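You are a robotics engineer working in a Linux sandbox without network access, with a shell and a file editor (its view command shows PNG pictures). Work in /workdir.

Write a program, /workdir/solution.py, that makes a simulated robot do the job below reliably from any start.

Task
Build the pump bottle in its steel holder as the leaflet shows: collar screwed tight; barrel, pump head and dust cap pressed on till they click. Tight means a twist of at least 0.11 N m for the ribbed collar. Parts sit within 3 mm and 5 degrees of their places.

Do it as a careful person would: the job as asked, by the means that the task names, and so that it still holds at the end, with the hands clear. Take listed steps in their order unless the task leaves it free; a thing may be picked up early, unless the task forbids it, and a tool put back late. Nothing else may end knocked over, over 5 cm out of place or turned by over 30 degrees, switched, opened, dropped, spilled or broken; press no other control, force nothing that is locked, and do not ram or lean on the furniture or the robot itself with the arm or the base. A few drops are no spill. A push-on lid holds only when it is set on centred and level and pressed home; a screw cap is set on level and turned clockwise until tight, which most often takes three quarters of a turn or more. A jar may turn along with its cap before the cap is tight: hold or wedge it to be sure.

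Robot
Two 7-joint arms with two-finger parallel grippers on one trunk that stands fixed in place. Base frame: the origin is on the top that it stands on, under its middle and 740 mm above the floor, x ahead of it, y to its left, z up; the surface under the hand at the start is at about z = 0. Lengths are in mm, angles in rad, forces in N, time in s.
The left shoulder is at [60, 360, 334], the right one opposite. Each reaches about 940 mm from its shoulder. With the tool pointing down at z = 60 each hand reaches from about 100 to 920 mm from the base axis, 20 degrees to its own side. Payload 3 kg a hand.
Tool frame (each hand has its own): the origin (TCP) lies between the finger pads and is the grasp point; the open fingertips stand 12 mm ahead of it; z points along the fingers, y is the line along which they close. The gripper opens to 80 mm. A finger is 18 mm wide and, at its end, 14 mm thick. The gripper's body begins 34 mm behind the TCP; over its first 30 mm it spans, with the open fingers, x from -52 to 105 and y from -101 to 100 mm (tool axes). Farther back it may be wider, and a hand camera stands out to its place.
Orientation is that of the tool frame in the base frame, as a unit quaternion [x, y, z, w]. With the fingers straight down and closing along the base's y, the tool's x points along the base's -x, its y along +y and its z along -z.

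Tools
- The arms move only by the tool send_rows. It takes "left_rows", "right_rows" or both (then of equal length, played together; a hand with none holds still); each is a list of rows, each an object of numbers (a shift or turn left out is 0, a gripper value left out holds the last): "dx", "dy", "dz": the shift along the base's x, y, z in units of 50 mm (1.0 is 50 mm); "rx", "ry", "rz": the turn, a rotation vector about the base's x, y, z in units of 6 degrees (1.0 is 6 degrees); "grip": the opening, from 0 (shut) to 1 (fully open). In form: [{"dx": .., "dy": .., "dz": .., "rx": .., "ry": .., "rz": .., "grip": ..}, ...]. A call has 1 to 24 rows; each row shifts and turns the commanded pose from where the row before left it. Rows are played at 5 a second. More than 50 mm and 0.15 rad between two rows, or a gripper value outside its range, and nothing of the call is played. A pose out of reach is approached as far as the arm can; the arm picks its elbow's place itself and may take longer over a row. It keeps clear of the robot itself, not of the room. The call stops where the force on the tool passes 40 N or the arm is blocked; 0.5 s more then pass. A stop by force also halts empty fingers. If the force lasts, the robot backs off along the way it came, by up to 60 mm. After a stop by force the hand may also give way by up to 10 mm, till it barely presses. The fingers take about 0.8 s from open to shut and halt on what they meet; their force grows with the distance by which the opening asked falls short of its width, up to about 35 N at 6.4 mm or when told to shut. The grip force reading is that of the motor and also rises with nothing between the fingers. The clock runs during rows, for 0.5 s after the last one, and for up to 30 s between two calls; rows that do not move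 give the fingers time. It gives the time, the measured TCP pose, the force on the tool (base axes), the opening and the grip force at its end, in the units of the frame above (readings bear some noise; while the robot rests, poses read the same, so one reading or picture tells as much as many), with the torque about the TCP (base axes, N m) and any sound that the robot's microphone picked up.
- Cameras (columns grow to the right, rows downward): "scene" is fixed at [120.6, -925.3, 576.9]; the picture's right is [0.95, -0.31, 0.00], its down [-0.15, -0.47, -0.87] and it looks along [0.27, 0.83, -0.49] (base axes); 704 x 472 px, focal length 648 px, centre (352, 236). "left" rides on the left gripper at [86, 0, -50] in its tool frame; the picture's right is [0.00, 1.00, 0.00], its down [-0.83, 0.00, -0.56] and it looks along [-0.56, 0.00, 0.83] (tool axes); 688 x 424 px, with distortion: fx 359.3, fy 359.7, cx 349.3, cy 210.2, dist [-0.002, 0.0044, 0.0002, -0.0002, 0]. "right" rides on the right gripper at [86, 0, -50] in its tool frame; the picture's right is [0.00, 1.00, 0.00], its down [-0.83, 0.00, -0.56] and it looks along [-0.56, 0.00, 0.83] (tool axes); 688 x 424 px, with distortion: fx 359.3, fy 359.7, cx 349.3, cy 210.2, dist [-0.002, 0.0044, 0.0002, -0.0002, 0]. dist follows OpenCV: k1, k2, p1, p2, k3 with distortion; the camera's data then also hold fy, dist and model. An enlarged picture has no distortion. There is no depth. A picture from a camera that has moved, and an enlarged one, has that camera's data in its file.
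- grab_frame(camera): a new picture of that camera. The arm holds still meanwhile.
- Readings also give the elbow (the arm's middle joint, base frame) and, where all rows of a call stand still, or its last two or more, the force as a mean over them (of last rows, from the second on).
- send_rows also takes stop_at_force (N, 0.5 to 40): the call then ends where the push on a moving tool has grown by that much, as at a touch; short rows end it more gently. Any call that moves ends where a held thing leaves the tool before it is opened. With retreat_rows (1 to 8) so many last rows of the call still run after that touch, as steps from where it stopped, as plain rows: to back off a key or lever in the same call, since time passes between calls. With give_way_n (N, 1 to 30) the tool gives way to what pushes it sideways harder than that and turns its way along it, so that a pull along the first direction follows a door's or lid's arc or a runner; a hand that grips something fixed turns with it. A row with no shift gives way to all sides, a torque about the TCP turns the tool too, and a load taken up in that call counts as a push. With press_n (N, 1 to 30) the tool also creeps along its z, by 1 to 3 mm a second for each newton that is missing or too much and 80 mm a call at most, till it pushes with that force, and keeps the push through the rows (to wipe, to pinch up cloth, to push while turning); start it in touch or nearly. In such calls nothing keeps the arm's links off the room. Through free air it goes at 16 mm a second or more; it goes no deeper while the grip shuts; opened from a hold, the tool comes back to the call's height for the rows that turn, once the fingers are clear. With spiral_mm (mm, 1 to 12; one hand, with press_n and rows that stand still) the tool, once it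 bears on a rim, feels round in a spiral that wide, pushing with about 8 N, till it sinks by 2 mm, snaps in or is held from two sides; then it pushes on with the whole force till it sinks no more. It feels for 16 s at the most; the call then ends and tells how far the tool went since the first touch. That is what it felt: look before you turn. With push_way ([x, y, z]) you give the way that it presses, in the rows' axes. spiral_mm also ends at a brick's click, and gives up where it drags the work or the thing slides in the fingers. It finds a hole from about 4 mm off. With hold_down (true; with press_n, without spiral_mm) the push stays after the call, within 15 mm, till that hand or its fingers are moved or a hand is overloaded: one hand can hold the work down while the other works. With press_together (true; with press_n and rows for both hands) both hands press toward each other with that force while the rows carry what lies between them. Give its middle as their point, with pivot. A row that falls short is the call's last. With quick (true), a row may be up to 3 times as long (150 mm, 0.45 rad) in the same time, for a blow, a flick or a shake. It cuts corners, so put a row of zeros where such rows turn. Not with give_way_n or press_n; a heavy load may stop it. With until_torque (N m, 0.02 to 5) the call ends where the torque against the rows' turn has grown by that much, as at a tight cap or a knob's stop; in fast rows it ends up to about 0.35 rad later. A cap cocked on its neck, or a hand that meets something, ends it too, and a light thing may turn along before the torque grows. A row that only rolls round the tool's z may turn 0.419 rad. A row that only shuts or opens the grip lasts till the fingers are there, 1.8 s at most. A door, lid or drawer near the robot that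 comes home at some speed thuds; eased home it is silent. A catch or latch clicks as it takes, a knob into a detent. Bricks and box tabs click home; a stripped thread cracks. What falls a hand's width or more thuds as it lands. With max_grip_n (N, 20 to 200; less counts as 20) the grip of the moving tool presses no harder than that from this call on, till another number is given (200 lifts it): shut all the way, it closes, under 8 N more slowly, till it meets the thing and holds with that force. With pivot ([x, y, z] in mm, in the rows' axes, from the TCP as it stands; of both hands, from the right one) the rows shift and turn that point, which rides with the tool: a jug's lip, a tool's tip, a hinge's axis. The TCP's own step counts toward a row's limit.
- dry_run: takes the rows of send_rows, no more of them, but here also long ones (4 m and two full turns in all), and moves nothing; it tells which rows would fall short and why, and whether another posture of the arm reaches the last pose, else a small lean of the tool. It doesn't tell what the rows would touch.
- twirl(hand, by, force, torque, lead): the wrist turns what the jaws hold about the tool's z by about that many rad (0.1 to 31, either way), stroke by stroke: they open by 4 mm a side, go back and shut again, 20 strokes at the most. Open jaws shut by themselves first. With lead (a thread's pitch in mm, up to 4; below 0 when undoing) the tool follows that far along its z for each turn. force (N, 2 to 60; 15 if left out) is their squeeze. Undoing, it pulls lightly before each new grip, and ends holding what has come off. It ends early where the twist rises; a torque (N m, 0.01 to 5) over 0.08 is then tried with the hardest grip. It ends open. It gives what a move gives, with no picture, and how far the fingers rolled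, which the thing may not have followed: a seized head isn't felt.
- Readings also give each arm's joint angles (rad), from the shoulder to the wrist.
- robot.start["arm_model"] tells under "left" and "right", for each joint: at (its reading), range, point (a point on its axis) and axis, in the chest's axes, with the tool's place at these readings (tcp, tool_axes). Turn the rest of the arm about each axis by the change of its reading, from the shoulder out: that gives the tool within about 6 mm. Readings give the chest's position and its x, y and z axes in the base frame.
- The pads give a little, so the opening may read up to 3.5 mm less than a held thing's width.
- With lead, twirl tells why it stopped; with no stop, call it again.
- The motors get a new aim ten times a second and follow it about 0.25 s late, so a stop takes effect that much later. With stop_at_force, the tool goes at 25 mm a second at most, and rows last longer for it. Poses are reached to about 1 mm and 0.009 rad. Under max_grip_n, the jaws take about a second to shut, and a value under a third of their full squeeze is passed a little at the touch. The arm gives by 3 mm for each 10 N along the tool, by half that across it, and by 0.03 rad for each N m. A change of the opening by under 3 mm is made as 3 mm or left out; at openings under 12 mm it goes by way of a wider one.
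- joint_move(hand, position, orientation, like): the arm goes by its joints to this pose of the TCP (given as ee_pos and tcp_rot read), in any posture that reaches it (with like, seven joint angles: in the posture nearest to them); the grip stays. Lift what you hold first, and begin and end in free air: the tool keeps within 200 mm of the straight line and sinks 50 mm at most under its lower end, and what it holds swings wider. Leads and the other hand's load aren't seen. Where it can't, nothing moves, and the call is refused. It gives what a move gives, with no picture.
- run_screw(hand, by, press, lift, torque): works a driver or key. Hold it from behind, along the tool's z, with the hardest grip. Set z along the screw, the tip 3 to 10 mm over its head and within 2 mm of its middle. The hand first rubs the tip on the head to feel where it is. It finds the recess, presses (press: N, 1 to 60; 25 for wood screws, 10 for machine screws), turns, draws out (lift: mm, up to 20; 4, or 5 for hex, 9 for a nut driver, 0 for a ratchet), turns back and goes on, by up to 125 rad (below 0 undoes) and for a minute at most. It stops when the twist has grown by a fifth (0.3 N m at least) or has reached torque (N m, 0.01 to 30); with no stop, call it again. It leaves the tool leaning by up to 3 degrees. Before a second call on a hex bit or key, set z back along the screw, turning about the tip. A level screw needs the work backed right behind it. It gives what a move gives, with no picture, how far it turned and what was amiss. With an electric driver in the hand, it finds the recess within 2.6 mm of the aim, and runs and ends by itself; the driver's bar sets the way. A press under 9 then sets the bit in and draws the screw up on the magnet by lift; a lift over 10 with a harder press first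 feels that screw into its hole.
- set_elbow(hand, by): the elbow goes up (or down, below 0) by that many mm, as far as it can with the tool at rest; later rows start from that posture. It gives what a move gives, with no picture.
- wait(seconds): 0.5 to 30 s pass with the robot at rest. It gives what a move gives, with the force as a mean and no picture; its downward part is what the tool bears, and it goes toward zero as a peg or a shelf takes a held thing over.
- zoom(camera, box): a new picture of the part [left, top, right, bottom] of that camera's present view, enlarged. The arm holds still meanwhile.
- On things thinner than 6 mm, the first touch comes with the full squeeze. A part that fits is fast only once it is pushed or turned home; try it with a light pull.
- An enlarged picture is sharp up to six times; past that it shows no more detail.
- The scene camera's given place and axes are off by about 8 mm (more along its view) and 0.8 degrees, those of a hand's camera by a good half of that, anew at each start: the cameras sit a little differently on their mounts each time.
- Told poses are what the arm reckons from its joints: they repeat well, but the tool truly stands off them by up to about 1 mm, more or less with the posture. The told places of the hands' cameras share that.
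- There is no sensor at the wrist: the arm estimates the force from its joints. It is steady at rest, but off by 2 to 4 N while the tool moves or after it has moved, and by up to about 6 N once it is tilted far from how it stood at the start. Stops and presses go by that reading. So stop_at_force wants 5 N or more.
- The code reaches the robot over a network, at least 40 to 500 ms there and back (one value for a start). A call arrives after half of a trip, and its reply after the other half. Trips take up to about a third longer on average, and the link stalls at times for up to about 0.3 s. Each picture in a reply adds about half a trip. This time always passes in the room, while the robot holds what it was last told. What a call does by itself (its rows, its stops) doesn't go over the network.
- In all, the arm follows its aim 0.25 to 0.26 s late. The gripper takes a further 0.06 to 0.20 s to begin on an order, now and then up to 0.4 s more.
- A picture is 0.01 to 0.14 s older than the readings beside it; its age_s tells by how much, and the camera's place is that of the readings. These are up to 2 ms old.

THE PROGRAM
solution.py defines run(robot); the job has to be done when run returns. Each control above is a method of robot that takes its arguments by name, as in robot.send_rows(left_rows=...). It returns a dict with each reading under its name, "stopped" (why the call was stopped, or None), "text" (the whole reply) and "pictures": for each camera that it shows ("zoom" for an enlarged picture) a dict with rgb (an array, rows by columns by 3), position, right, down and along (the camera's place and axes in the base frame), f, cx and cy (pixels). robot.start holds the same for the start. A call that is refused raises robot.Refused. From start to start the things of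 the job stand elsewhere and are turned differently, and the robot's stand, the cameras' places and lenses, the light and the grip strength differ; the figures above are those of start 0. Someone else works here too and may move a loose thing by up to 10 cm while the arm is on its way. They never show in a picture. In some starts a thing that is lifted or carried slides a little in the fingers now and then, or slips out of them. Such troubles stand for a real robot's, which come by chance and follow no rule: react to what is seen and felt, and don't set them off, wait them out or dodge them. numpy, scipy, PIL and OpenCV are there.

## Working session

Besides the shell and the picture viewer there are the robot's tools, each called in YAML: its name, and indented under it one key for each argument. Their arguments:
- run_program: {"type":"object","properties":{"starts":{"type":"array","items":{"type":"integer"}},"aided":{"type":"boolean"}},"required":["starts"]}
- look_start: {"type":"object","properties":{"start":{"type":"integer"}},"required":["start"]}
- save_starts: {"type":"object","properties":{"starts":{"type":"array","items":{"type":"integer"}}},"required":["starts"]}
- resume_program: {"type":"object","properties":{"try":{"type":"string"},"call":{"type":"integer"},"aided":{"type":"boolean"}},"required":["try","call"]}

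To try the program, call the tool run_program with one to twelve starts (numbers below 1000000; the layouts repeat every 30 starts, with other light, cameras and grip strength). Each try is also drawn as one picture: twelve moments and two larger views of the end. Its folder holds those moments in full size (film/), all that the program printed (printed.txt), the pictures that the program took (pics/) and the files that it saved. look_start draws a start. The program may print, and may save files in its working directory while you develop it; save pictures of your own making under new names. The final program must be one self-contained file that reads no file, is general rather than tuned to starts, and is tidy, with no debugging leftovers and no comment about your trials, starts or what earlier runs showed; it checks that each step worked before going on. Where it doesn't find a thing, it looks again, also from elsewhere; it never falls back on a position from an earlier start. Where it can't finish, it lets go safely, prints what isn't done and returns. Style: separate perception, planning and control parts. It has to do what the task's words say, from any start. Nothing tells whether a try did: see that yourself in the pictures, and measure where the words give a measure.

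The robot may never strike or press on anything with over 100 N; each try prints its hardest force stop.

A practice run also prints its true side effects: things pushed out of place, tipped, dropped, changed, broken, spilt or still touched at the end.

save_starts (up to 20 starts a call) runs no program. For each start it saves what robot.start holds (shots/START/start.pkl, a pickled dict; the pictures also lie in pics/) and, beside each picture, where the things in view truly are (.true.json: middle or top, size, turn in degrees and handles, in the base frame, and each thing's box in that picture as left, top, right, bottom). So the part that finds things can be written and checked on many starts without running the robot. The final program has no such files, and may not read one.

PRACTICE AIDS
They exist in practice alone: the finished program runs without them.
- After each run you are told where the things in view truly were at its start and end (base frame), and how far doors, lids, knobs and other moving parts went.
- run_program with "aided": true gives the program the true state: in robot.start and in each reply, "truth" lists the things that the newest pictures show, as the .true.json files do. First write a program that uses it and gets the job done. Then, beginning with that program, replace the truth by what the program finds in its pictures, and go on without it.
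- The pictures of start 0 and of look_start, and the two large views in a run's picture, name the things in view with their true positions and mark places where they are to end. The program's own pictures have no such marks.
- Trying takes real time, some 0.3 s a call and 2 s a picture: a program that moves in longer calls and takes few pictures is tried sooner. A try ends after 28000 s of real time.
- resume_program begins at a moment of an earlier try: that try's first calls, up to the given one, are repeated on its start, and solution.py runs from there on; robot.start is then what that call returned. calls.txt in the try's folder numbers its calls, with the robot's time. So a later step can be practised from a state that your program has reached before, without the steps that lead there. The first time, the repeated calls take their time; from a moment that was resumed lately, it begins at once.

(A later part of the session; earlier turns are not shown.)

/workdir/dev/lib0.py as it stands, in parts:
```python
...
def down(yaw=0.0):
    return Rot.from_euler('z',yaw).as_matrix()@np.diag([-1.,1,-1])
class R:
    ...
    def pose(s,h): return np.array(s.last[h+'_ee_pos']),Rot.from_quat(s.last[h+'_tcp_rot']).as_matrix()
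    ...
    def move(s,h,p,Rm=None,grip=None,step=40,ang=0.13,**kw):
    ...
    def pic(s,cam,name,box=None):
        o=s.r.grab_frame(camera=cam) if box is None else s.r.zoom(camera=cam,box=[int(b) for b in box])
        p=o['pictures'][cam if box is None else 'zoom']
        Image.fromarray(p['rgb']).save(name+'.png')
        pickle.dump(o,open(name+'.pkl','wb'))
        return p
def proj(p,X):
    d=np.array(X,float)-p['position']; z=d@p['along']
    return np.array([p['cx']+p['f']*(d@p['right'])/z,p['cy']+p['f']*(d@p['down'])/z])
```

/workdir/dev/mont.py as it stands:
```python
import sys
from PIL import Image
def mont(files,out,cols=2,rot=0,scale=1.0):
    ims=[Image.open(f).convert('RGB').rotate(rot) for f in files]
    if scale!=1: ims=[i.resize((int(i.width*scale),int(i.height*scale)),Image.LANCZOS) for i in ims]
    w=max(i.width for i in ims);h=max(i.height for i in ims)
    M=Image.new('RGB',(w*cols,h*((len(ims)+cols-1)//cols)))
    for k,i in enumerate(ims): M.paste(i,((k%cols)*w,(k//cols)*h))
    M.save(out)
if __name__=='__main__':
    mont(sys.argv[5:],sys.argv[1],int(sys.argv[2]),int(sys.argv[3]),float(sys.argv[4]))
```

View /workdir/runs/004_start0/film.png

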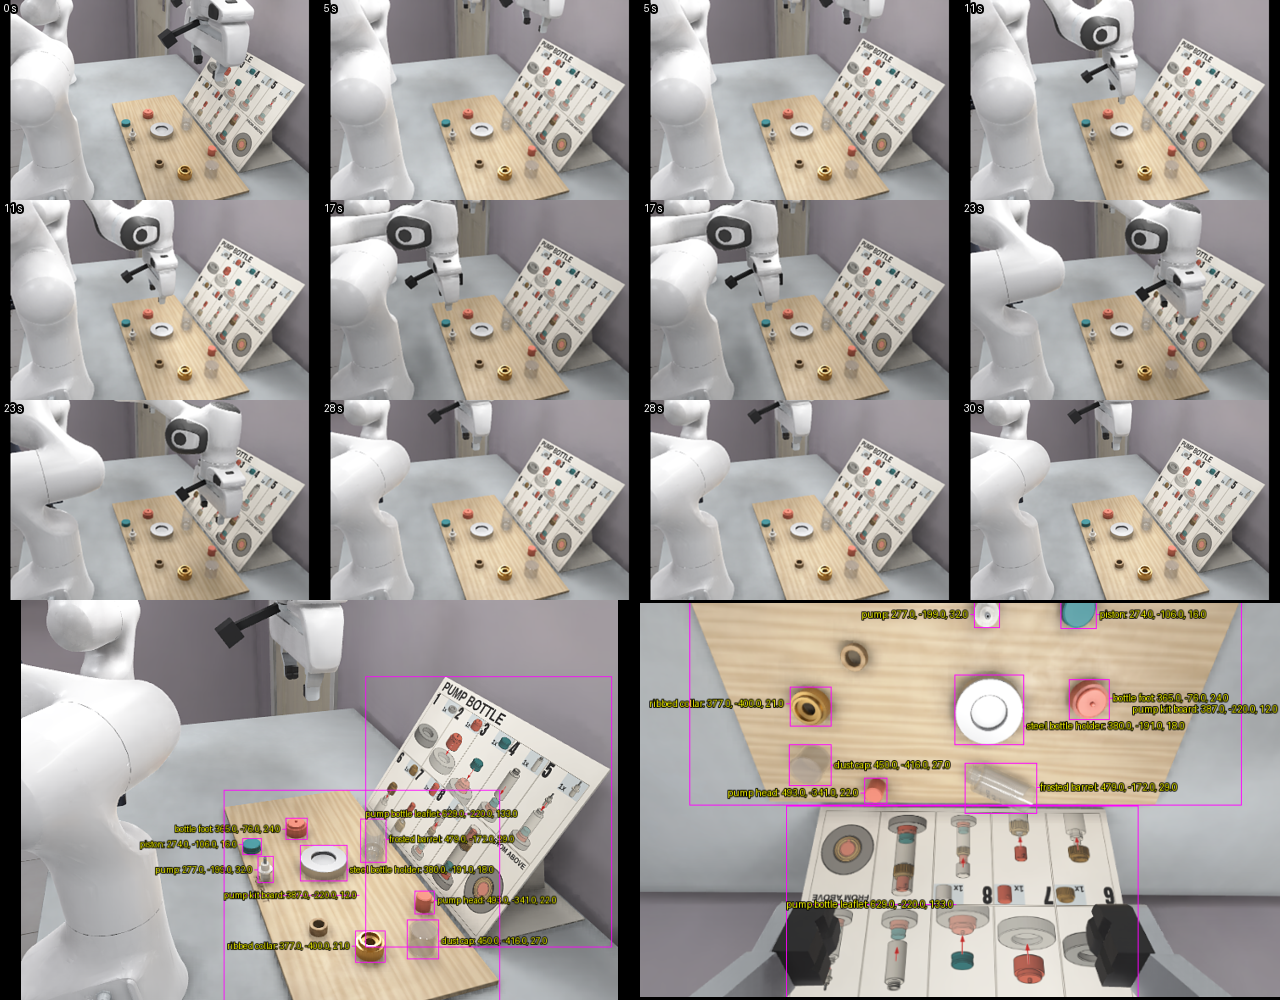

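```bash
cd /workdir; cat dev/lib0.py > solution.py; cat >> solution.py <<'E'
import time
np.set_printoptions(precision=2,suppress=True,linewidth=200)
def run(robot):
    r=R(robot)
    def show(tag,h='right'):
        p,Rm=r.pose(h); print(tag,r.last['clock'],p,np.degrees(Rot.from_matrix(Rm@down().T).as_rotvec()),r.last[h+'_force'],r.last[h+'_torque'],r.last[h+'_joint angles'])
    r.move('left',[450,200,350])
    r.move('right',[350,-200,200],down()); show('go')
    for i in range(3):
        r.last=robot.wait(seconds=1); show('wait')
    for i in range(3):
        r.last=robot.send_rows(right_rows=[{}]); show('zero')
    for i in range(8):
        r.last=robot.send_rows(right_rows=[{'dx':0.2/50}]); show('+.2x')
    for i in range(8):
        r.last=robot.send_rows(right_rows=[{'dx':-0.2/50}]); show('-.2x')
    for i in range(5):
        r.last=robot.send_rows(right_rows=[{'dy':0.5/50}]); show('+.5y')
    for i in range(4):
        r.last=robot.send_rows(right_rows=[{'dx':50/50}]); show('+50x')
        r.last=robot.send_rows(right_rows=[{'dx':-50/50}]); show('-50x')
    for tgt in ([300,-100,150],[400,-300,100],[350,-200,200]):
      for i in range(4):
        r.move('right',tgt,down()); show(str(tgt))
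    o=robot.dry_run(right_rows=[{'dx':-4,'dy':-3,'dz':-3.5}]); print(o)
    o=robot.dry_run(right_rows=[{'dx':-1,'dy':-1,'dz':-1}]); print(o)
    o=robot.dry_run(right_rows=[{'dx':-1,'dy':-1,'dz':-1,'rz':30},{'rz':25}]); print(o)
    # gripper pictures: left camera looks at right hand
    r.move('right',[400,-120,200],down())
    Rl=Rot.from_euler('z',-np.pi/2).as_matrix()@Rot.from_euler('y',-np.radians(56)).as_matrix()@down()
    r.move('left',[400,200,230],Rl); show('l','left')
    for k,yaw in enumerate([0,45,90]):
        r.move('right',[400,-120,200],down(np.radians(yaw)))
        p=r.pic('left','g%d'%k); pickle.dump(r.last,open('g%d_state.pkl'%k,'wb'))
        u=proj(p,[400,-120,230])
        r.pic('left','gz%d'%k,[u[0]-150,u[1]-92,u[0]+150,u[1]+92])
        u=proj(p,[400,-120,205])
        r.pic('left','gzz%d'%k,[u[0]-70,u[1]-43,u[0]+70,u[1]+43])
    r.pic('right','fing',[140,280,260,424])
E
```

```text
(no output)
```

run_program:
  starts: [0]

```text
start 0: the program ran to its end; ended at 60 s after 67 calls; force stops 0; side effects: none; picture: runs/005_start0/film.png
truly, at the start (base frame, mm): steel bottle holder middle [380.0, -191.0, 18.0], turned 132.0 degrees; bottle foot middle [365.0, -76.0, 24.0], turned -77.0 degrees; piston middle [274.0, -106.0, 16.0], turned -143.0 degrees; pump middle [277.0, -199.0, 32.0], turned 29.0 degrees; frosted barrel middle [479.0, -172.0, 29.0], turned -118.0 degrees; ribbed collar middle [377.0, -400.0, 21.0], turned 16.0 degrees; pump head middle [493.0, -341.0, 22.0], turned 38.0 degrees; dust cap middle [450.0, -416.0, 27.0], turned 78.0 degrees; pump bottle leaflet middle [629.0, -220.0, 133.0], turned -90.0 degrees; pump kit board middle [387.0, -220.0, 12.0], turned -90.0 degrees
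truly, at the end (base frame, mm): steel bottle holder middle [380.0, -191.0, 18.0], turned 132.0 degrees; bottle foot middle [365.0, -76.0, 24.0], turned -77.0 degrees; piston middle [274.0, -106.0, 16.0], turned -143.0 degrees; pump middle [277.0, -199.0, 32.0], turned 29.0 degrees; frosted barrel middle [479.0, -172.0, 29.0], turned -118.0 degrees; ribbed collar middle [377.0, -400.0, 21.0], turned 16.0 degrees; pump head middle [493.0, -341.0, 22.0], turned 38.0 degrees; dust cap middle [450.0, -416.0, 27.0], turned 78.0 degrees; pump kit board middle [387.0, -220.0, 12.0], turned -90.0 degrees; pump bottle leaflet middle [629.0, -220.0, 133.0], turned -90.0 degrees
 0.7, 2.859, 0.344, 0.506, 0.581]
[300, -100, 150] 39.0 [300.1 -99.4 150.3] [0. 0. 0.] [1.4, -0.4, 1.7] [0.18, 0.1, -0.1] [0.204, -0.255, 0.702, 2.857, 0.344, 0.504, 0.586]
[300, -100, 150] 39.8 [299.9 -99.9 149.7] [0. 0. 0.] [1.7, -0.5, 1.2] [0.13, 0.22, -0.18] [0.204, -0.253, 0.702, 2.859, 0.344, 0.503, 0.585]
[400, -300, 100] 41.6 [ 399.7 -301.    99.5] [0.11 0.11 0.  ] [-1.9, 0.8, 0.1] [-0.1, -0.03, 0.02] [-0.166, -0.037, 0.351, 2.896, 0.056, 0.283, 0.131]
[400, -300, 100] 42.3 [ 399.9 -299.4   99.6] [0. 0. 0.] [-2.7, 0.1, -0.4] [-0.01, -0.2, 0.07] [-0.166, -0.037, 0.354, 2.894, 0.045, 0.283, 0.145]
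[400, -300, 100] 43.1 [ 401.1 -299.4  100.6] [0. 0. 0.] [-1.0, 1.5, -0.4] [-0.22, -0.07, -0.12] [-0.166, -0.038, 0.354, 2.892, 0.047, 0.286, 0.141]
[400, -300, 100] 43.9 [ 399.1 -300.6   99.9] [0. 0. 0.] [-0.8, 0.3, 0.0] [-0.04, 0.0, -0.06] [-0.166, -0.04, 0.353, 2.897, 0.049, 0.281, 0.14]
[350, -200, 200] 45.2 [ 350.  -199.9  200.4] [-0.11 -0.23  0.  ] [-0.4, 0.5, -0.3] [-0.17, -0.02, -0.14] [0.11, -0.485, 0.463, 2.901, 0.321, 0.707, 0.276]
[350, -200, 200] 46.0 [ 350.3 -200.   200.2] [0. 0. 0.] [-0.3, 0.5, -0.3] [-0.16, -0.02, -0.13] [0.11, -0.483, 0.459, 2.899, 0.323, 0.707, 0.272]
[350, -200, 200] 46.8 [ 350.  -200.   198.9] [0. 0. 0.] [-0.7, 1.3, 0.8] [-0.26, -0.05, -0.11] [0.11, -0.48, 0.461, 2.901, 0.323, 0.703, 0.274]
[350, -200, 200] 47.6 [ 350.2 -200.1  200.6] [0. 0. 0.] [-0.4, 0.2, 0.6] [-0.07, 0.02, -0.09] [0.11, -0.485, 0.459, 2.901, 0.323, 0.709, 0.272]
{'stopped': None, 'text': 'right hand would fall short: row 1 (row 1: joint 4 at its end (1 is at the shoulder); short by 215.0 mm and 0.0 rad; no clear posture reaches the last pose from here)', 'right hand would fall short': 'row 1 (row 1: joint 4 at its end (1 is at the shoulder); short by 215.0 mm and 0.0 rad; no clear posture reaches the last pose from here)', 'pictures': {}}
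{'stopped': None, 'text': 'every row is in reach', 'every row is in reach': '', 'pictures': {}}
{'stopped': None, 'text': 'right hand would fall short: row 2 (row 2: joint 4, 7 at its end (1 is at the shoulder); short by 1.0 mm and 2.461 rad; another posture of the arm reaches the last pose)', 'right hand would fall short': 'row 2 (row 2: joint 4, 7 at its end (1 is at the shoulder); short by 1.0 mm and 2.461 rad; another posture of the arm reaches the last pose)', 'pictures': {}}
l 52.5 [400.6 199.2 229.4] [-43.92 -43.66 -82.06] [-1.4, -0.4, 2.8] [0.37, -0.01, 0.0] [1.302, -0.939, -1.368, 2.909, 0.155, 0.452, -1.67]
```

```bash
cd /workdir; cat $(ls -d runs/* | tail -1)/printed.txt
```

```text
go 4.3 [ 348.9 -200.4  200.2] [-0.23  0.11 -0.11] [-2.0, -0.8, 1.5] [0.11, -0.26, 0.04] [0.136, -0.482, 0.431, 2.902, 0.298, 0.707, 0.295]
wait 5.9 [ 349.3 -200.5  200.5] [0. 0. 0.] [-1.9, -0.7, 0.1] [0.1, -0.25, 0.05] [0.138, -0.482, 0.428, 2.904, 0.302, 0.705, 0.29]
wait 7.5 [ 349.3 -200.6  200.5] [0. 0. 0.] [-1.9, -0.7, 0.1] [0.12, -0.26, 0.04] [0.138, -0.482, 0.428, 2.904, 0.302, 0.705, 0.29]
wait 9.0 [ 349.3 -200.5  200.5] [0. 0. 0.] [-1.9, -0.7, 0.1] [0.1, -0.25, 0.03] [0.138, -0.482, 0.428, 2.904, 0.302, 0.705, 0.29]
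zero 9.8 [ 349.3 -200.5  200.5] [0. 0. 0.] [-1.8, -0.7, 0.0] [0.11, -0.24, 0.06] [0.138, -0.482, 0.428, 2.904, 0.302, 0.705, 0.29]
zero 10.7 [ 349.3 -200.6  200.5] [0. 0. 0.] [-1.9, -0.7, 0.1] [0.12, -0.25, 0.06] [0.138, -0.482, 0.428, 2.904, 0.302, 0.705, 0.29]
zero 11.5 [ 349.3 -200.6  200.5] [0. 0. 0.] [-1.8, -0.7, 0.0] [0.13, -0.24, 0.03] [0.138, -0.482, 0.428, 2.904, 0.302, 0.705, 0.29]
+.2x 12.3 [ 349.3 -200.5  200.5] [0. 0. 0.] [-1.8, -0.7, 0.1] [0.12, -0.26, 0.06] [0.138, -0.482, 0.428, 2.904, 0.302, 0.705, 0.29]
+.2x 13.0 [ 349.3 -200.5  200.5] [0. 0. 0.] [-1.8, -0.7, 0.0] [0.12, -0.24, 0.05] [0.138, -0.482, 0.428, 2.904, 0.302, 0.705, 0.29]
+.2x 13.8 [ 350.  -199.8  200.5] [0. 0. 0.] [-3.7, 0.3, 0.5] [0.08, -0.45, -0.07] [0.138, -0.48, 0.428, 2.901, 0.3, 0.705, 0.29]
+.2x 14.8 [ 350.  -199.8  200.5] [0. 0. 0.] [-3.6, 0.2, 0.5] [0.1, -0.46, -0.07] [0.138, -0.48, 0.428, 2.901, 0.3, 0.705, 0.29]
+.2x 15.6 [ 350.  -199.8  200.5] [0. 0. 0.] [-3.6, 0.2, 0.5] [0.09, -0.45, -0.07] [0.138, -0.48, 0.428, 2.901, 0.3, 0.705, 0.29]
+.2x 16.4 [ 350.  -199.8  200.5] [0. 0. 0.] [-3.7, 0.0, 0.4] [0.12, -0.48, -0.06] [0.138, -0.478, 0.428, 2.901, 0.3, 0.705, 0.29]
+.2x 17.1 [ 350.4 -199.9  200.4] [0. 0. 0.] [-1.5, -0.4, -1.5] [0.02, -0.14, -0.09] [0.136, -0.478, 0.428, 2.901, 0.298, 0.703, 0.29]
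+.2x 17.9 [ 350.5 -199.9  200.5] [0. 0. 0.] [-1.5, -0.4, -1.5] [0.01, -0.12, -0.08] [0.136, -0.478, 0.428, 2.901, 0.298, 0.703, 0.29]
-.2x 18.7 [ 350.5 -199.9  200.4] [0. 0. 0.] [-1.5, -0.4, -1.5] [0.01, -0.13, -0.08] [0.136, -0.478, 0.428, 2.901, 0.298, 0.703, 0.29]
-.2x 19.4 [ 350.5 -199.9  200.5] [0. 0. 0.] [-1.5, -0.4, -1.5] [0.01, -0.12, -0.07] [0.136, -0.478, 0.428, 2.901, 0.298, 0.703, 0.29]
-.2x 20.2 [ 350.5 -199.9  200.5] [0. 0. 0.] [-1.5, -0.4, -1.5] [0.01, -0.13, -0.08] [0.136, -0.478, 0.428, 2.901, 0.298, 0.703, 0.29]
-.2x 21.0 [ 350.5 -199.9  200.5] [0. 0. 0.] [-1.5, -0.5, -1.6] [0.0, -0.11, -0.07] [0.136, -0.478, 0.428, 2.901, 0.298, 0.703, 0.29]
-.2x 21.8 [ 350.5 -199.9  200.5] [0. 0. 0.] [-1.5, -0.5, -1.5] [0.0, -0.13, -0.07] [0.136, -0.478, 0.428, 2.901, 0.298, 0.703, 0.29]
-.2x 22.5 [ 349.8 -199.7  200.4] [0. 0. 0.] [-0.2, -2.2, -1.1] [0.22, 0.03, -0.13] [0.138, -0.48, 0.428, 2.902, 0.3, 0.705, 0.29]
-.2x 23.3 [ 350.  -199.8  200.4] [0. 0. 0.] [-0.4, -2.2, -1.2] [0.22, 0.02, -0.11] [0.138, -0.478, 0.428, 2.901, 0.3, 0.705, 0.29]
-.2x 24.2 [ 350.  -199.8  200.4] [0. 0. 0.] [-0.4, -2.2, -1.2] [0.23, 0.0, -0.11] [0.138, -0.478, 0.428, 2.901, 0.3, 0.705, 0.29]
+.5y 24.9 [ 348.9 -199.7  200.3] [0. 0. 0.] [1.1, -1.9, 0.2] [0.16, 0.22, -0.16] [0.14, -0.482, 0.429, 2.904, 0.302, 0.705, 0.291]
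+.5y 25.7 [ 349.4 -198.5  200.4] [0. 0. 0.] [1.3, -1.5, -0.3] [0.06, 0.2, -0.15] [0.14, -0.478, 0.431, 2.901, 0.302, 0.705, 0.293]
+.5y 26.5 [ 349.4 -198.6  200.4] [0. 0. 0.] [1.2, -1.5, -0.3] [0.06, 0.18, -0.15] [0.14, -0.478, 0.431, 2.901, 0.302, 0.705, 0.293]
+.5y 27.3 [ 349.5 -197.5  200.4] [0. 0. 0.] [0.2, -0.4, 1.0] [0.05, 0.15, -0.16] [0.14, -0.476, 0.433, 2.899, 0.302, 0.703, 0.295]
+.5y 28.1 [ 349.5 -197.6  200.4] [0. 0. 0.] [0.2, -0.4, 1.0] [0.04, 0.16, -0.14] [0.14, -0.476, 0.433, 2.899, 0.302, 0.703, 0.295]
+50x 29.0 [ 399.9 -197.2  200.7] [0.   0.11 0.11] [-2.0, 1.4, 0.0] [-0.16, -0.22, -0.07] [0.049, -0.316, 0.429, 2.768, 0.209, 0.675, 0.293]
-50x 29.7 [ 349.3 -197.4  200.3] [ 0.   -0.23  0.11] [-0.9, -1.2, -0.2] [0.24, -0.19, 0.03] [0.143, -0.478, 0.433, 2.902, 0.302, 0.7, 0.297]
+50x 30.5 [ 400.1 -197.8  200.3] [0.   0.23 0.  ] [-0.1, -1.1, -0.4] [0.15, -0.06, -0.1] [0.049, -0.314, 0.426, 2.766, 0.208, 0.675, 0.293]
-50x 31.3 [ 350.  -198.1  200.5] [ 0.   -0.23  0.  ] [1.6, -0.5, -1.0] [0.1, 0.1, -0.01] [0.141, -0.478, 0.429, 2.901, 0.3, 0.7, 0.295]
+50x 32.0 [ 399.9 -197.9  199.9] [0.   0.34 0.  ] [-0.2, -0.2, 0.2] [-0.17, 0.18, -0.06] [0.049, -0.312, 0.426, 2.766, 0.208, 0.675, 0.293]
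-50x 32.8 [ 349.7 -197.6  200.4] [ 0.   -0.23  0.  ] [2.5, -0.4, -0.4] [0.11, 0.26, 0.05] [0.143, -0.478, 0.429, 2.902, 0.3, 0.7, 0.298]
+50x 34.4 [ 398.4 -197.4  201.2] [0. 0. 0.] [-1.1, 0.4, -0.9] [-0.02, 0.03, 0.03] [0.056, -0.323, 0.424, 2.773, 0.209, 0.675, 0.295]
-50x 35.9 [ 349.7 -197.   201. ] [0. 0. 0.] [0.2, 3.3, 0.5] [-0.34, -0.12, -0.09] [0.12, -0.48, 0.456, 2.897, 0.318, 0.709, 0.284]
[300, -100, 150] 37.4 [ 299.7 -100.2  149.2] [-0.11  0.    0.  ] [-0.5, -1.2, 0.2] [0.15, -0.05, 0.03] [0.202, -0.255, 0.703, 2.861, 0.342, 0.503, 0.586]
[300, -100, 150] 38.2 [ 300.5 -100.7  150.3] [0. 0. 0.] [0.0, 0.9, -0.3] [0.1, 0.12, -0.04] [0.202, -0.257, 0.7, 2.859, 0.344, 0.506, 0.581]
[300, -100, 150] 39.0 [300.1 -99.4 150.3] [0. 0. 0.] [1.4, -0.4, 1.7] [0.18, 0.1, -0.1] [0.204, -0.255, 0.702, 2.857, 0.344, 0.504, 0.586]
[300, -100, 150] 39.8 [299.9 -99.9 149.7] [0. 0. 0.] [1.7, -0.5, 1.2] [0.13, 0.22, -0.18] [0.204, -0.253, 0.702, 2.859, 0.344, 0.503, 0.585]
[400, -300, 100] 41.6 [ 399.7 -301.    99.5] [0.11 0.11 0.  ] [-1.9, 0.8, 0.1] [-0.1, -0.03, 0.02] [-0.166, -0.037, 0.351, 2.896, 0.056, 0.283, 0.131]
[400, -300, 100] 42.3 [ 399.9 -299.4   99.6] [0. 0. 0.] [-2.7, 0.1, -0.4] [-0.01, -0.2, 0.07] [-0.166, -0.037, 0.354, 2.894, 0.045, 0.283, 0.145]
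[400, -300, 100] 43.1 [ 401.1 -299.4  100.6] [0. 0. 0.] [-1.0, 1.5, -0.4] [-0.22, -0.07, -0.12] [-0.166, -0.038, 0.354, 2.892, 0.047, 0.286, 0.141]
[400, -300, 100] 43.9 [ 399.1 -300.6   99.9] [0. 0. 0.] [-0.8, 0.3, 0.0] [-0.04, 0.0, -0.06] [-0.166, -0.04, 0.353, 2.897, 0.049, 0.281, 0.14]
[350, -200, 200] 45.2 [ 350.  -199.9  200.4] [-0.11 -0.23  0.  ] [-0.4, 0.5, -0.3] [-0.17, -0.02, -0.14] [0.11, -0.485, 0.463, 2.901, 0.321, 0.707, 0.276]
[350, -200, 200] 46.0 [ 350.3 -200.   200.2] [0. 0. 0.] [-0.3, 0.5, -0.3] [-0.16, -0.02, -0.13] [0.11, -0.483, 0.459, 2.899, 0.323, 0.707, 0.272]
[350, -200, 200] 46.8 [ 350.  -200.   198.9] [0. 0. 0.] [-0.7, 1.3, 0.8] [-0.26, -0.05, -0.11] [0.11, -0.48, 0.461, 2.901, 0.323, 0.703, 0.274]
[350, -200, 200] 47.6 [ 350.2 -200.1  200.6] [0. 0. 0.] [-0.4, 0.2, 0.6] [-0.07, 0.02, -0.09] [0.11, -0.485, 0.459, 2.901, 0.323, 0.709, 0.272]
{'stopped': None, 'text': 'right hand would fall short: row 1 (row 1: joint 4 at its end (1 is at the shoulder); short by 215.0 mm and 0.0 rad; no clear posture reaches the last pose from here)', 'right hand would fall short': 'row 1 (row 1: joint 4 at its end (1 is at the shoulder); short by 215.0 mm and 0.0 rad; no clear posture reaches the last pose from here)', 'pictures': {}}
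{'stopped': None, 'text': 'every row is in reach', 'every row is in reach': '', 'pictures': {}}
{'stopped': None, 'text': 'right hand would fall short: row 2 (row 2: joint 4, 7 at its end (1 is at the shoulder); short by 1.0 mm and 2.461 rad; another posture of the arm reaches the last pose)', 'right hand would fall short': 'row 2 (row 2: joint 4, 7 at its end (1 is at the shoulder); short by 1.0 mm and 2.461 rad; another posture of the arm reaches the last pose)', 'pictures': {}}
l 52.5 [400.6 199.2 229.4] [-43.92 -43.66 -82.06] [-1.4, -0.4, 2.8] [0.37, -0.01, 0.0] [1.302, -0.939, -1.368, 2.909, 0.155, 0.452, -1.67]
```

```bash
cd /workdir/runs/005_start0; python3 /workdir/dev/mont.py /tmp/a.png 3 180 1 gz0.png gz1.png gz2.png gzz0.png gzz1.png gzz2.png g0.png g2.png fing.png
```

```text
(no output)
```

View /tmp/a.png

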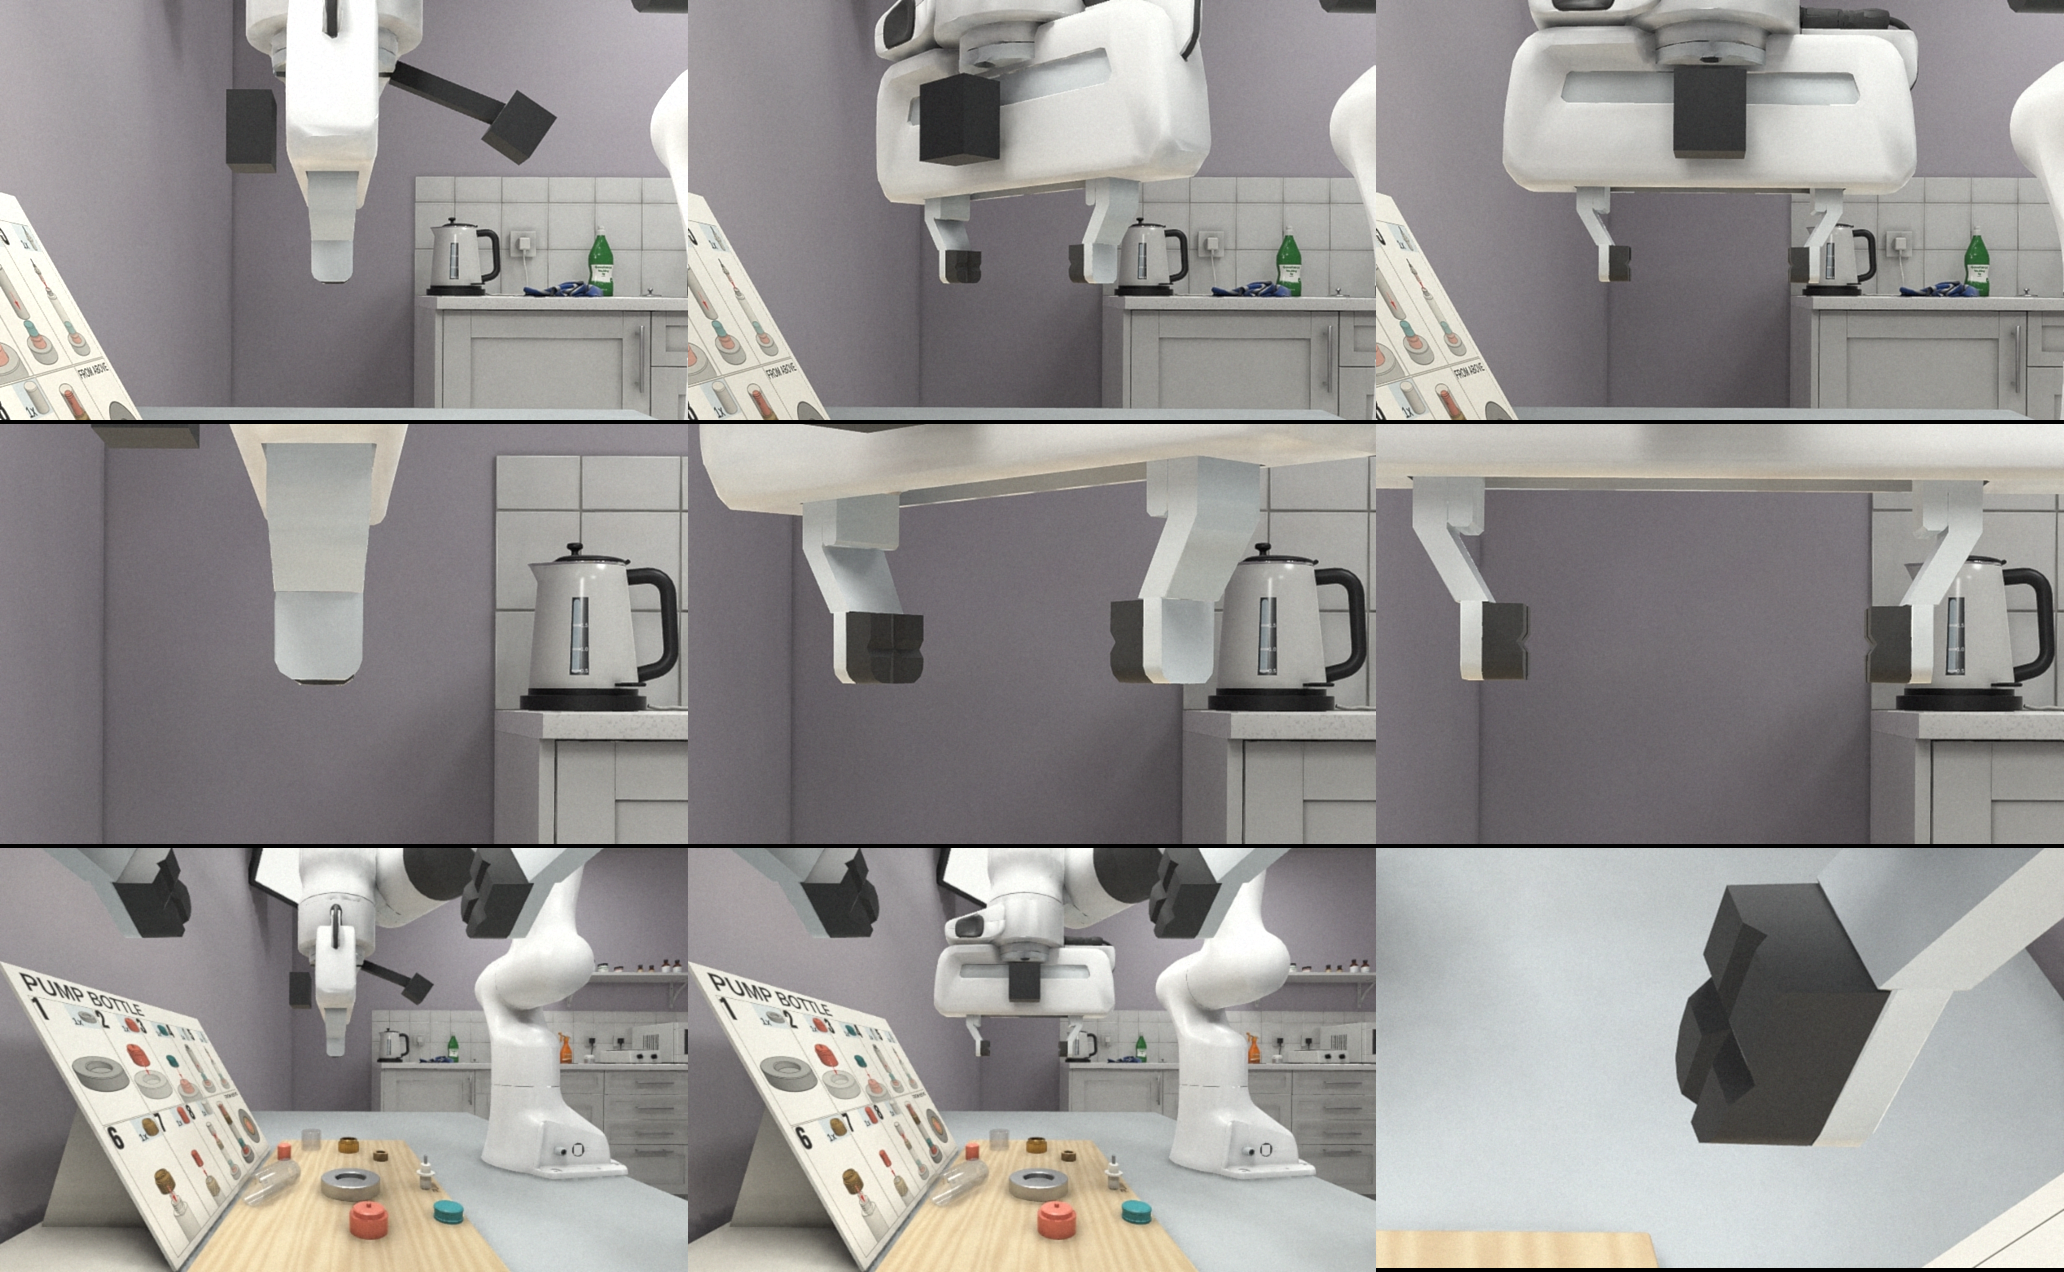

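```bash
cd /workdir; cat > dev/kin.py <<'E'
import numpy as np, pickle, json
from scipy.spatial.transform import Rotation as Rot
def rod(a,t):
    K=np.array([[0,-a[2],a[1]],[a[2],0,-a[0]],[-a[1],a[0],0]])
    return np.eye(3)+np.sin(t)*K+(1-np.cos(t))*K@K
class Kin:
    def __init__(s,m,chest):
        s.at=np.array(m['at']); s.rng=np.array(m['range']); s.pt=np.array(m['point'])+chest
        s.ax=np.array(m['axis']); s.ax/=np.linalg.norm(s.ax,axis=1)[:,None]
        s.tcp=np.array(m['tcp'])+chest; s.R=np.array(m['tool_axes']).T
    def fk(s,q):
        R=np.eye(3); t=np.zeros(3); P=[];A=[]
        for i in range(7):
            P.append(R@s.pt[i]+t); A.append(R@s.ax[i])
            Ri=rod(s.ax[i],q[i]-s.at[i]); t=t+R@(s.pt[i]-Ri@s.pt[i]); R=R@Ri
        return R@s.tcp+t,R@s.R,np.array(P),np.array(A)
    def ik(s,p,Rm,q,it=100):
        q=np.array(q,float)
        for k in range(it):
            x,R,P,A=s.fk(q)
            e=np.r_[(p-x)/300,Rot.from_matrix(Rm@R.T).as_rotvec()]
            if np.abs(e).max()<1e-3: return q,True
            J=np.vstack([np.cross(A,x-P).T/300,A.T])
            free=np.ones(7,bool)
            for _ in range(3):
                Jf=J*free
                dq=Jf.T@np.linalg.solve(Jf@Jf.T+1e-3*np.eye(6),e)
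                dq*=min(1,0.3/np.abs(dq).max())
                hit=((q+dq<s.rng[:,0])&(q<=s.rng[:,0]+1e-6))|((q+dq>s.rng[:,1])&(q>=s.rng[:,1]-1e-6))
                if not hit.any(): break
                free&=~hit
            q=np.clip(q+dq,s.rng[:,0],s.rng[:,1])
        return q,False
def down(yaw=0.0):
    return Rot.from_euler('z',yaw).as_matrix()@np.diag([-1.,1,-1])
def truth(s):
    T={}
    for c in ['scene','left','right']:
        for t in json.load(open(f'/workdir/shots/{s}/pics/000_{c}.true.json'))['things']: T[t['name']]=t
    return T
E
python3 - <<'E'
import sys; sys.path.insert(0,'/workdir/dev')
from kin import *
np.set_printoptions(precision=2,suppress=True,linewidth=200)
d=pickle.load(open('/workdir/shots/0/start.pkl','rb'))
K={h:Kin(d['arm_model'][h],np.array([0,0,334.])) for h in('left','right')}
print(K['right'].fk([0.138, -0.482, 0.428, 2.904, 0.302, 0.705, 0.29])[:2])
k=K['right']
rs=np.random.default_rng(0)
for z in (20,60,130):
  for r in (150,180,210,240,270,300,330):
    p=np.array([60+r,-360,z]); sols=[]
    q,ok=k.ik(p,down(),[0,0,0,2.8,0,0.4,0])
    for i in range(40):
        q2,ok2=k.ik(p,down(),rs.uniform(k.rng[:,0],k.rng[:,1]))
        if ok2: sols.append(q2)
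    print(z,r,ok,q,len(sols), [ (s,k.fk(s)[2][3].round()) for s in sorted(sols,key=lambda s:abs(s[2]))[:1]])
for s in range(30):
    T=truth(s); o=[]
    for n,t in T.items():
        if 'leaf' in n or 'board' in n: continue
        c=np.array(t['centre'][:2]); a=np.linalg.norm(c-[60,-360]); b=np.linalg.norm(c-[60,360])
        if a<320: o.append(f"{n.split()[-1]}({c[0]:.0f},{c[1]:.0f}):R{a:.0f}/L{b:.0f}")
    print(s,*o)
E
```

```text
(array([ 349.24, -200.34,  200.18]), array([[-1.,  0., -0.],
       [ 0.,  1.,  0.],
       [ 0.,  0., -1.]]))
20 150 False [-0.92  0.66  1.11  3.04  1.41 -0.58 -1.22] 18 [(array([-0.23,  0.28,  0.05,  2.91, -2.85,  0.05, -3.61]), array([ 224., -394.,  615.]))]
20 180 False [-0.9   0.64  1.08  3.04  1.3  -0.58 -1.13] 24 [(array([-0.14,  0.31, -0.01,  2.82, -2.82, -0.01, -3.62]), array([ 233., -386.,  610.]))]
20 210 False [-0.87  0.62  1.04  3.04  1.19 -0.58 -1.04] 19 [(array([ 0.35,  0.3 , -0.02,  2.84,  2.25,  0.01, -1.91]), array([ 222., -302.,  611.]))]
20 240 True [-0.47  0.34  0.7   3.04  0.94 -0.27 -0.73] 25 [(array([ 0.41,  0.3 , -0.05,  2.85,  1.9 ,  0.02, -1.54]), array([ 220., -295.,  612.]))]
20 270 True [-0.06  0.26  0.12  3.04  0.2  -0.15 -0.14] 19 [(array([-0.07,  0.26,  0.13,  3.04,  0.22, -0.15, -0.16]), array([ 220., -360.,  619.]))]
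20 300 True [ 0.    0.27 -0.    2.96 -0.   -0.09  0.  ] 19 [(array([-0.  ,  0.27,  0.02,  2.96,  0.05, -0.09, -0.04]), array([ 223., -359.,  617.]))]
20 330 True [ 0.    0.29 -0.    2.88 -0.   -0.03  0.  ] 23 [(array([-0.12,  0.3 , -0.01,  2.85, -0.55, -0.01,  0.41]), array([ 231., -383.,  612.]))]
60 150 True [-0.38  0.08  0.75  3.02  2.43 -0.08 -2.06] 12 [(array([ 0.13,  0.1 , -0.29,  2.95, -2.86, -0.1 , -3.57]), array([ 172., -368.,  641.]))]
60 180 True [-0.68  0.13  1.07  3.01  2.09 -0.13 -1.7 ] 15 [(array([ 0.22,  0.15, -0.37,  2.86, -2.78, -0.15, -3.65]), array([ 186., -363.,  635.]))]
60 210 True [-0.94  0.3   1.27  2.98  1.82 -0.3  -1.51] 14 [(array([ 0.21,  0.2 , -0.32,  2.77, -2.82, -0.2 , -3.57]), array([ 201., -357.,  629.]))]
60 240 True [ 1.79  0.26 -1.35  3.04  1.4   0.26 -0.95] 24 [(array([ 0.27,  0.25, -0.39,  2.68, -2.74, -0.25, -3.65]), array([ 215., -350.,  621.]))]
60 270 True [ 1.14  0.08 -0.88  3.04  0.83  0.08 -0.57] 29 [(array([ 0.19,  0.3 , -0.27,  2.57, -2.86, -0.29, -3.48]), array([ 230., -349.,  613.]))]
60 300 True [-0.    0.06 -0.    3.01 -0.    0.07  0.  ] 26 [(array([ 0.37,  0.07, -0.29,  3.  ,  0.25,  0.08, -0.17]), array([ 162., -346.,  644.]))]
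60 330 True [-0.    0.11 -0.    2.92 -0.    0.11  0.  ] 24 [(array([ 0.33,  0.42, -0.44,  2.39, -2.68, -0.4 , -3.65]), array([ 258., -329.,  592.]))]
130 150 False [-0.98 -1.73  1.52  3.04  1.4   1.85 -0.91] 4 [(array([-0.59, -0.25,  0.45,  2.97, -2.86, -0.41, -3.55]), array([  75., -327.,  659.]))]
130 180 False [-0.98 -1.73  1.55  3.04  1.46  1.81 -0.89] 5 [(array([-1.37, -0.43,  1.07,  2.97, -2.34, -0.54,  2.08]), array([ 111., -251.,  637.]))]
130 210 False [-0.98 -1.73  1.57  3.04  1.52  1.78 -0.88] 8 [(array([-1.18, -0.13,  1.07,  2.79, -2.86, -0.43, -3.5 ]), array([ 126., -330.,  653.]))]
130 240 False [-0.98 -1.7   1.58  3.04  1.57  1.72 -0.87] 6 [(array([-1.4 ,  0.12,  1.49,  2.69,  2.86, -0.46, -2.79]), array([ 149., -391.,  647.]))]
130 270 True [-0.87 -0.74  1.24  3.04  1.14  0.78 -0.73] 24 [(array([ 1.04,  0.18, -1.15,  2.6 , -2.79, -0.49, -3.56]), array([ 170., -320.,  639.]))]
130 300 False [-0.06 -0.29  0.08  3.04  0.06  0.39 -0.04] 21 [(array([-0.48, -0.33,  0.62,  3.02,  0.47,  0.43, -0.31]), array([  48., -300.,  655.]))]
130 330 True [-0.   -0.2  -0.    2.95 -0.    0.39  0.  ] 23 [(array([-0.17, -0.2 ,  0.2 ,  2.95,  0.1 ,  0.4 , -0.07]), array([  78., -347.,  660.]))]
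0 pump(277,-199):R270/L600 collar(377,-400):R320/L823
1 holder(281,-227):R258/L627 foot(236,-135):R286/L525 pump(238,-305):R186/L688 collar(225,-412):R173/L789 cap(326,-421):R273/L825
2 pump(368,-278):R319/L708 collar(296,-315):R240/L715
3 holder(363,-269):R316/L698 piston(274,-272):R231/L667 collar(302,-166):R310/L579 cap(326,-382):R267/L788
4 collar(340,-289):R289/L707
5 foot(249,-168):R269/L561 pump(317,-278):R270/L688 collar(187,-119):R272/L496
6 holder(216,-156):R257/L539 pump(207,-308):R156/L684 collar(281,-299):R229/L695
7 holder(289,-202):R278/L607 pump(350,-363):R290/L779 collar(311,-422):R259/L821 cap(289,-310):R234/L708
8 foot(307,-158):R319/L574 collar(325,-256):R285/L671
9 holder(326,-225):R298/L643 pump(283,-417):R230/L808 collar(366,-426):R313/L843 cap(374,-317):R317/L746
10 piston(174,-72):R310/L447 pump(216,-266):R182/L645 collar(278,-294):R228/L689 cap(250,-197):R250/L589
11 holder(283,-242):R252/L642 piston(204,-140):R263/L520 collar(243,-423):R194/L804
12 holder(272,-275):R228/L669 pump(247,-429):R199/L811 collar(314,-445):R268/L844
13 holder(282,-297):R231/L693 collar(347,-425):R294/L836 cap(279,-413):R225/L803
14 holder(187,-78):R309/L456 pump(301,-340):R242/L740 collar(270,-274):R227/L668 cap(223,-340):R164/L719
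15 holder(316,-230):R287/L643 pump(294,-145):R318/L557 collar(292,-451):R249/L844
16 holder(180,-223):R182/L595 foot(275,-169):R288/L571 piston(157,-60):R315/L431 pump(222,-144):R270/L529 collar(264,-241):R236/L635 cap(356,-269):R310/L695
17 holder(230,-189):R241/L575 pump(323,-198):R309/L617 collar(234,-289):R188/L672 cap(316,-284):R267/L693
18 piston(248,-193):R251/L584 collar(352,-339):R293/L758
19 holder(288,-188):R286/L594 collar(333,-289):R282/L704
20 holder(233,-206):R232/L592 pump(234,-345):R175/L726 collar(328,-327):R270/L737
21 holder(234,-117):R299/L508 pump(303,-166):R311/L579 collar(322,-354):R262/L761 cap(278,-218):R260/L618
22 holder(247,-120):R304/L515 piston(162,-91):R288/L462 collar(214,-208):R216/L589 cap(270,-318):R214/L710
23 holder(230,-200):R233/L585 pump(227,-321):R171/L701 collar(341,-367):R281/L779
24 pump(296,-218):R275/L624 collar(310,-322):R253/L726
25 holder(310,-282):R262/L689 pump(284,-403):R228/L795 collar(376,-374):R316/L799
26 piston(162,-156):R228/L526 pump(195,-252):R173/L627 collar(279,-196):R274/L598 cap(180,-319):R127/L690
27 holder(347,-278):R298/L700 pump(302,-402):R246/L800 collar(347,-425):R294/L836
28 collar(312,-296):R260/L703
29 holder(291,-207):R277/L612 pump(284,-375):R225/L768 collar(355,-291):R303/L715/workdir/dev/kin.py:28: RuntimeWarning: divide by zero encountered in scalar divide
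  dq*=min(1,0.3/np.abs(dq).max())
```

```bash
cd /workdir; python3 - <<'E'
import pickle,glob,numpy as np
np.set_printoptions(precision=4,suppress=True,linewidth=200)
for n,t in (('leaf',[519.1,-220.5,380.8]),('over',[330.1,-219.0,299.6])):
    p=pickle.load(open(f'runs/004_start0/{n}.pkl','rb'))['pictures']['right']
    print(p['position']-t,p['along'],p['right'])
for i in range(6):
    p=pickle.load(open(f'runs/004_start0/leaf{i}.pkl','rb'))['pictures']['zoom']
    print({k:v for k,v in p.items() if k!='rgb'})
E
cat dev/lib0.py > solution.py; cat >> solution.py <<'E'
np.set_printoptions(precision=2,suppress=True,linewidth=200)
def look(c,yaw,tilt,dist):
    Rm=Rot.from_euler('z',np.radians(yaw)).as_matrix()@Rot.from_euler('y',np.radians(tilt)).as_matrix()@down()
    al=Rm@np.array([-0.5615,0,0.8274]); cam=np.array(c)-al*dist
    return cam-Rm@np.array([86,0,-50.]),Rm
def run(robot):
    r=R(robot)
    T={t['name']:t for t in robot.start['truth']}
    r.move('right',[300,-650,400])
    c=np.array(T['steel bottle holder']['centre'])
    k=0
    for yaw,tilt,dist in [(0,20,400),(-45,20,400),(-90,20,400),(-135,20,400),(-90,0,400),(-45,0,400),(0,0,350),(45,0,350),(45,30,350),(0,34,350),(-60,34,450),(-60,0,250),(-20,0,250),(-100,0,250),(-60,20,250),(-60,-20,300)]:
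        p,Rm=look(c,yaw,tilt,dist)
        r.move('left',p,Rm); st=robot.wait(seconds=0.5); r.last=st
        P,Q=r.pose('left')
        pic=r.pic('left','v%02d'%k); pickle.dump(st,open('v%02d_state.pkl'%k,'wb'))
        print(k,(P-p),Q.T@(pic['position']-P),Q.T@pic['along']*100,st['left_joint angles'])
        k+=1
    p,Rm=look([0,0,200],-135,-30,450); r.move('left',[400,100,400],down(-1.5));r.move('left',p,Rm); r.pic('left','trunk')
E
```

```text
[-86.   -1.1  51.3] [ 0.5617 -0.001  -0.8274] [ 0.0004  1.     -0.001 ]
[-86.   -1.2  51.2] [ 0.5613 -0.0011 -0.8277] [ 0.0003  1.     -0.0012]
{'position': array([ 433.1, -221.6,  432.1]), 'right': array([ 0.0003,  1.    , -0.0011]), 'down': array([0.8273, 0.0004, 0.5617]), 'along': array([ 0.5617, -0.001 , -0.8274]), 'f': 889.2, 'cx': 738.0, 'cy': 420.7, 'age_s': 0.028}
{'position': array([ 433.1, -221.6,  432.1]), 'right': array([ 0.0002,  1.    , -0.0012]), 'down': array([0.8274, 0.0005, 0.5616]), 'along': array([ 0.5616, -0.0011, -0.8275]), 'f': 888.8, 'cx': 317.3, 'cy': 420.7, 'age_s': 0.035}
{'position': array([ 433.1, -221.5,  432.1]), 'right': array([ 0.0002,  1.    , -0.0012]), 'down': array([0.8274, 0.0005, 0.5616]), 'along': array([ 0.5616, -0.001 , -0.8275]), 'f': 889.2, 'cx': -103.3, 'cy': 421.0, 'age_s': 0.032}
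{'position': array([ 433.1, -221.5,  432.1]), 'right': array([ 0.0002,  1.    , -0.0012]), 'down': array([0.8274, 0.0005, 0.5616]), 'along': array([ 0.5616, -0.0011, -0.8275]), 'f': 889.7, 'cx': 738.1, 'cy': 74.7, 'age_s': 0.039}
{'position': array([ 433.1, -221.6,  432.1]), 'right': array([ 0.0002,  1.    , -0.0012]), 'down': array([0.8274, 0.0005, 0.5616]), 'along': array([ 0.5616, -0.0011, -0.8275]), 'f': 889.7, 'cx': 317.4, 'cy': 74.7, 'age_s': 0.046}
{'position': array([ 433.1, -221.5,  432.1]), 'right': array([ 0.0002,  1.    , -0.0012]), 'down': array([0.8274, 0.0005, 0.5616]), 'along': array([ 0.5616, -0.001 , -0.8275]), 'f': 889.7, 'cx': -103.5, 'cy': 74.7, 'age_s': 0.033}
```

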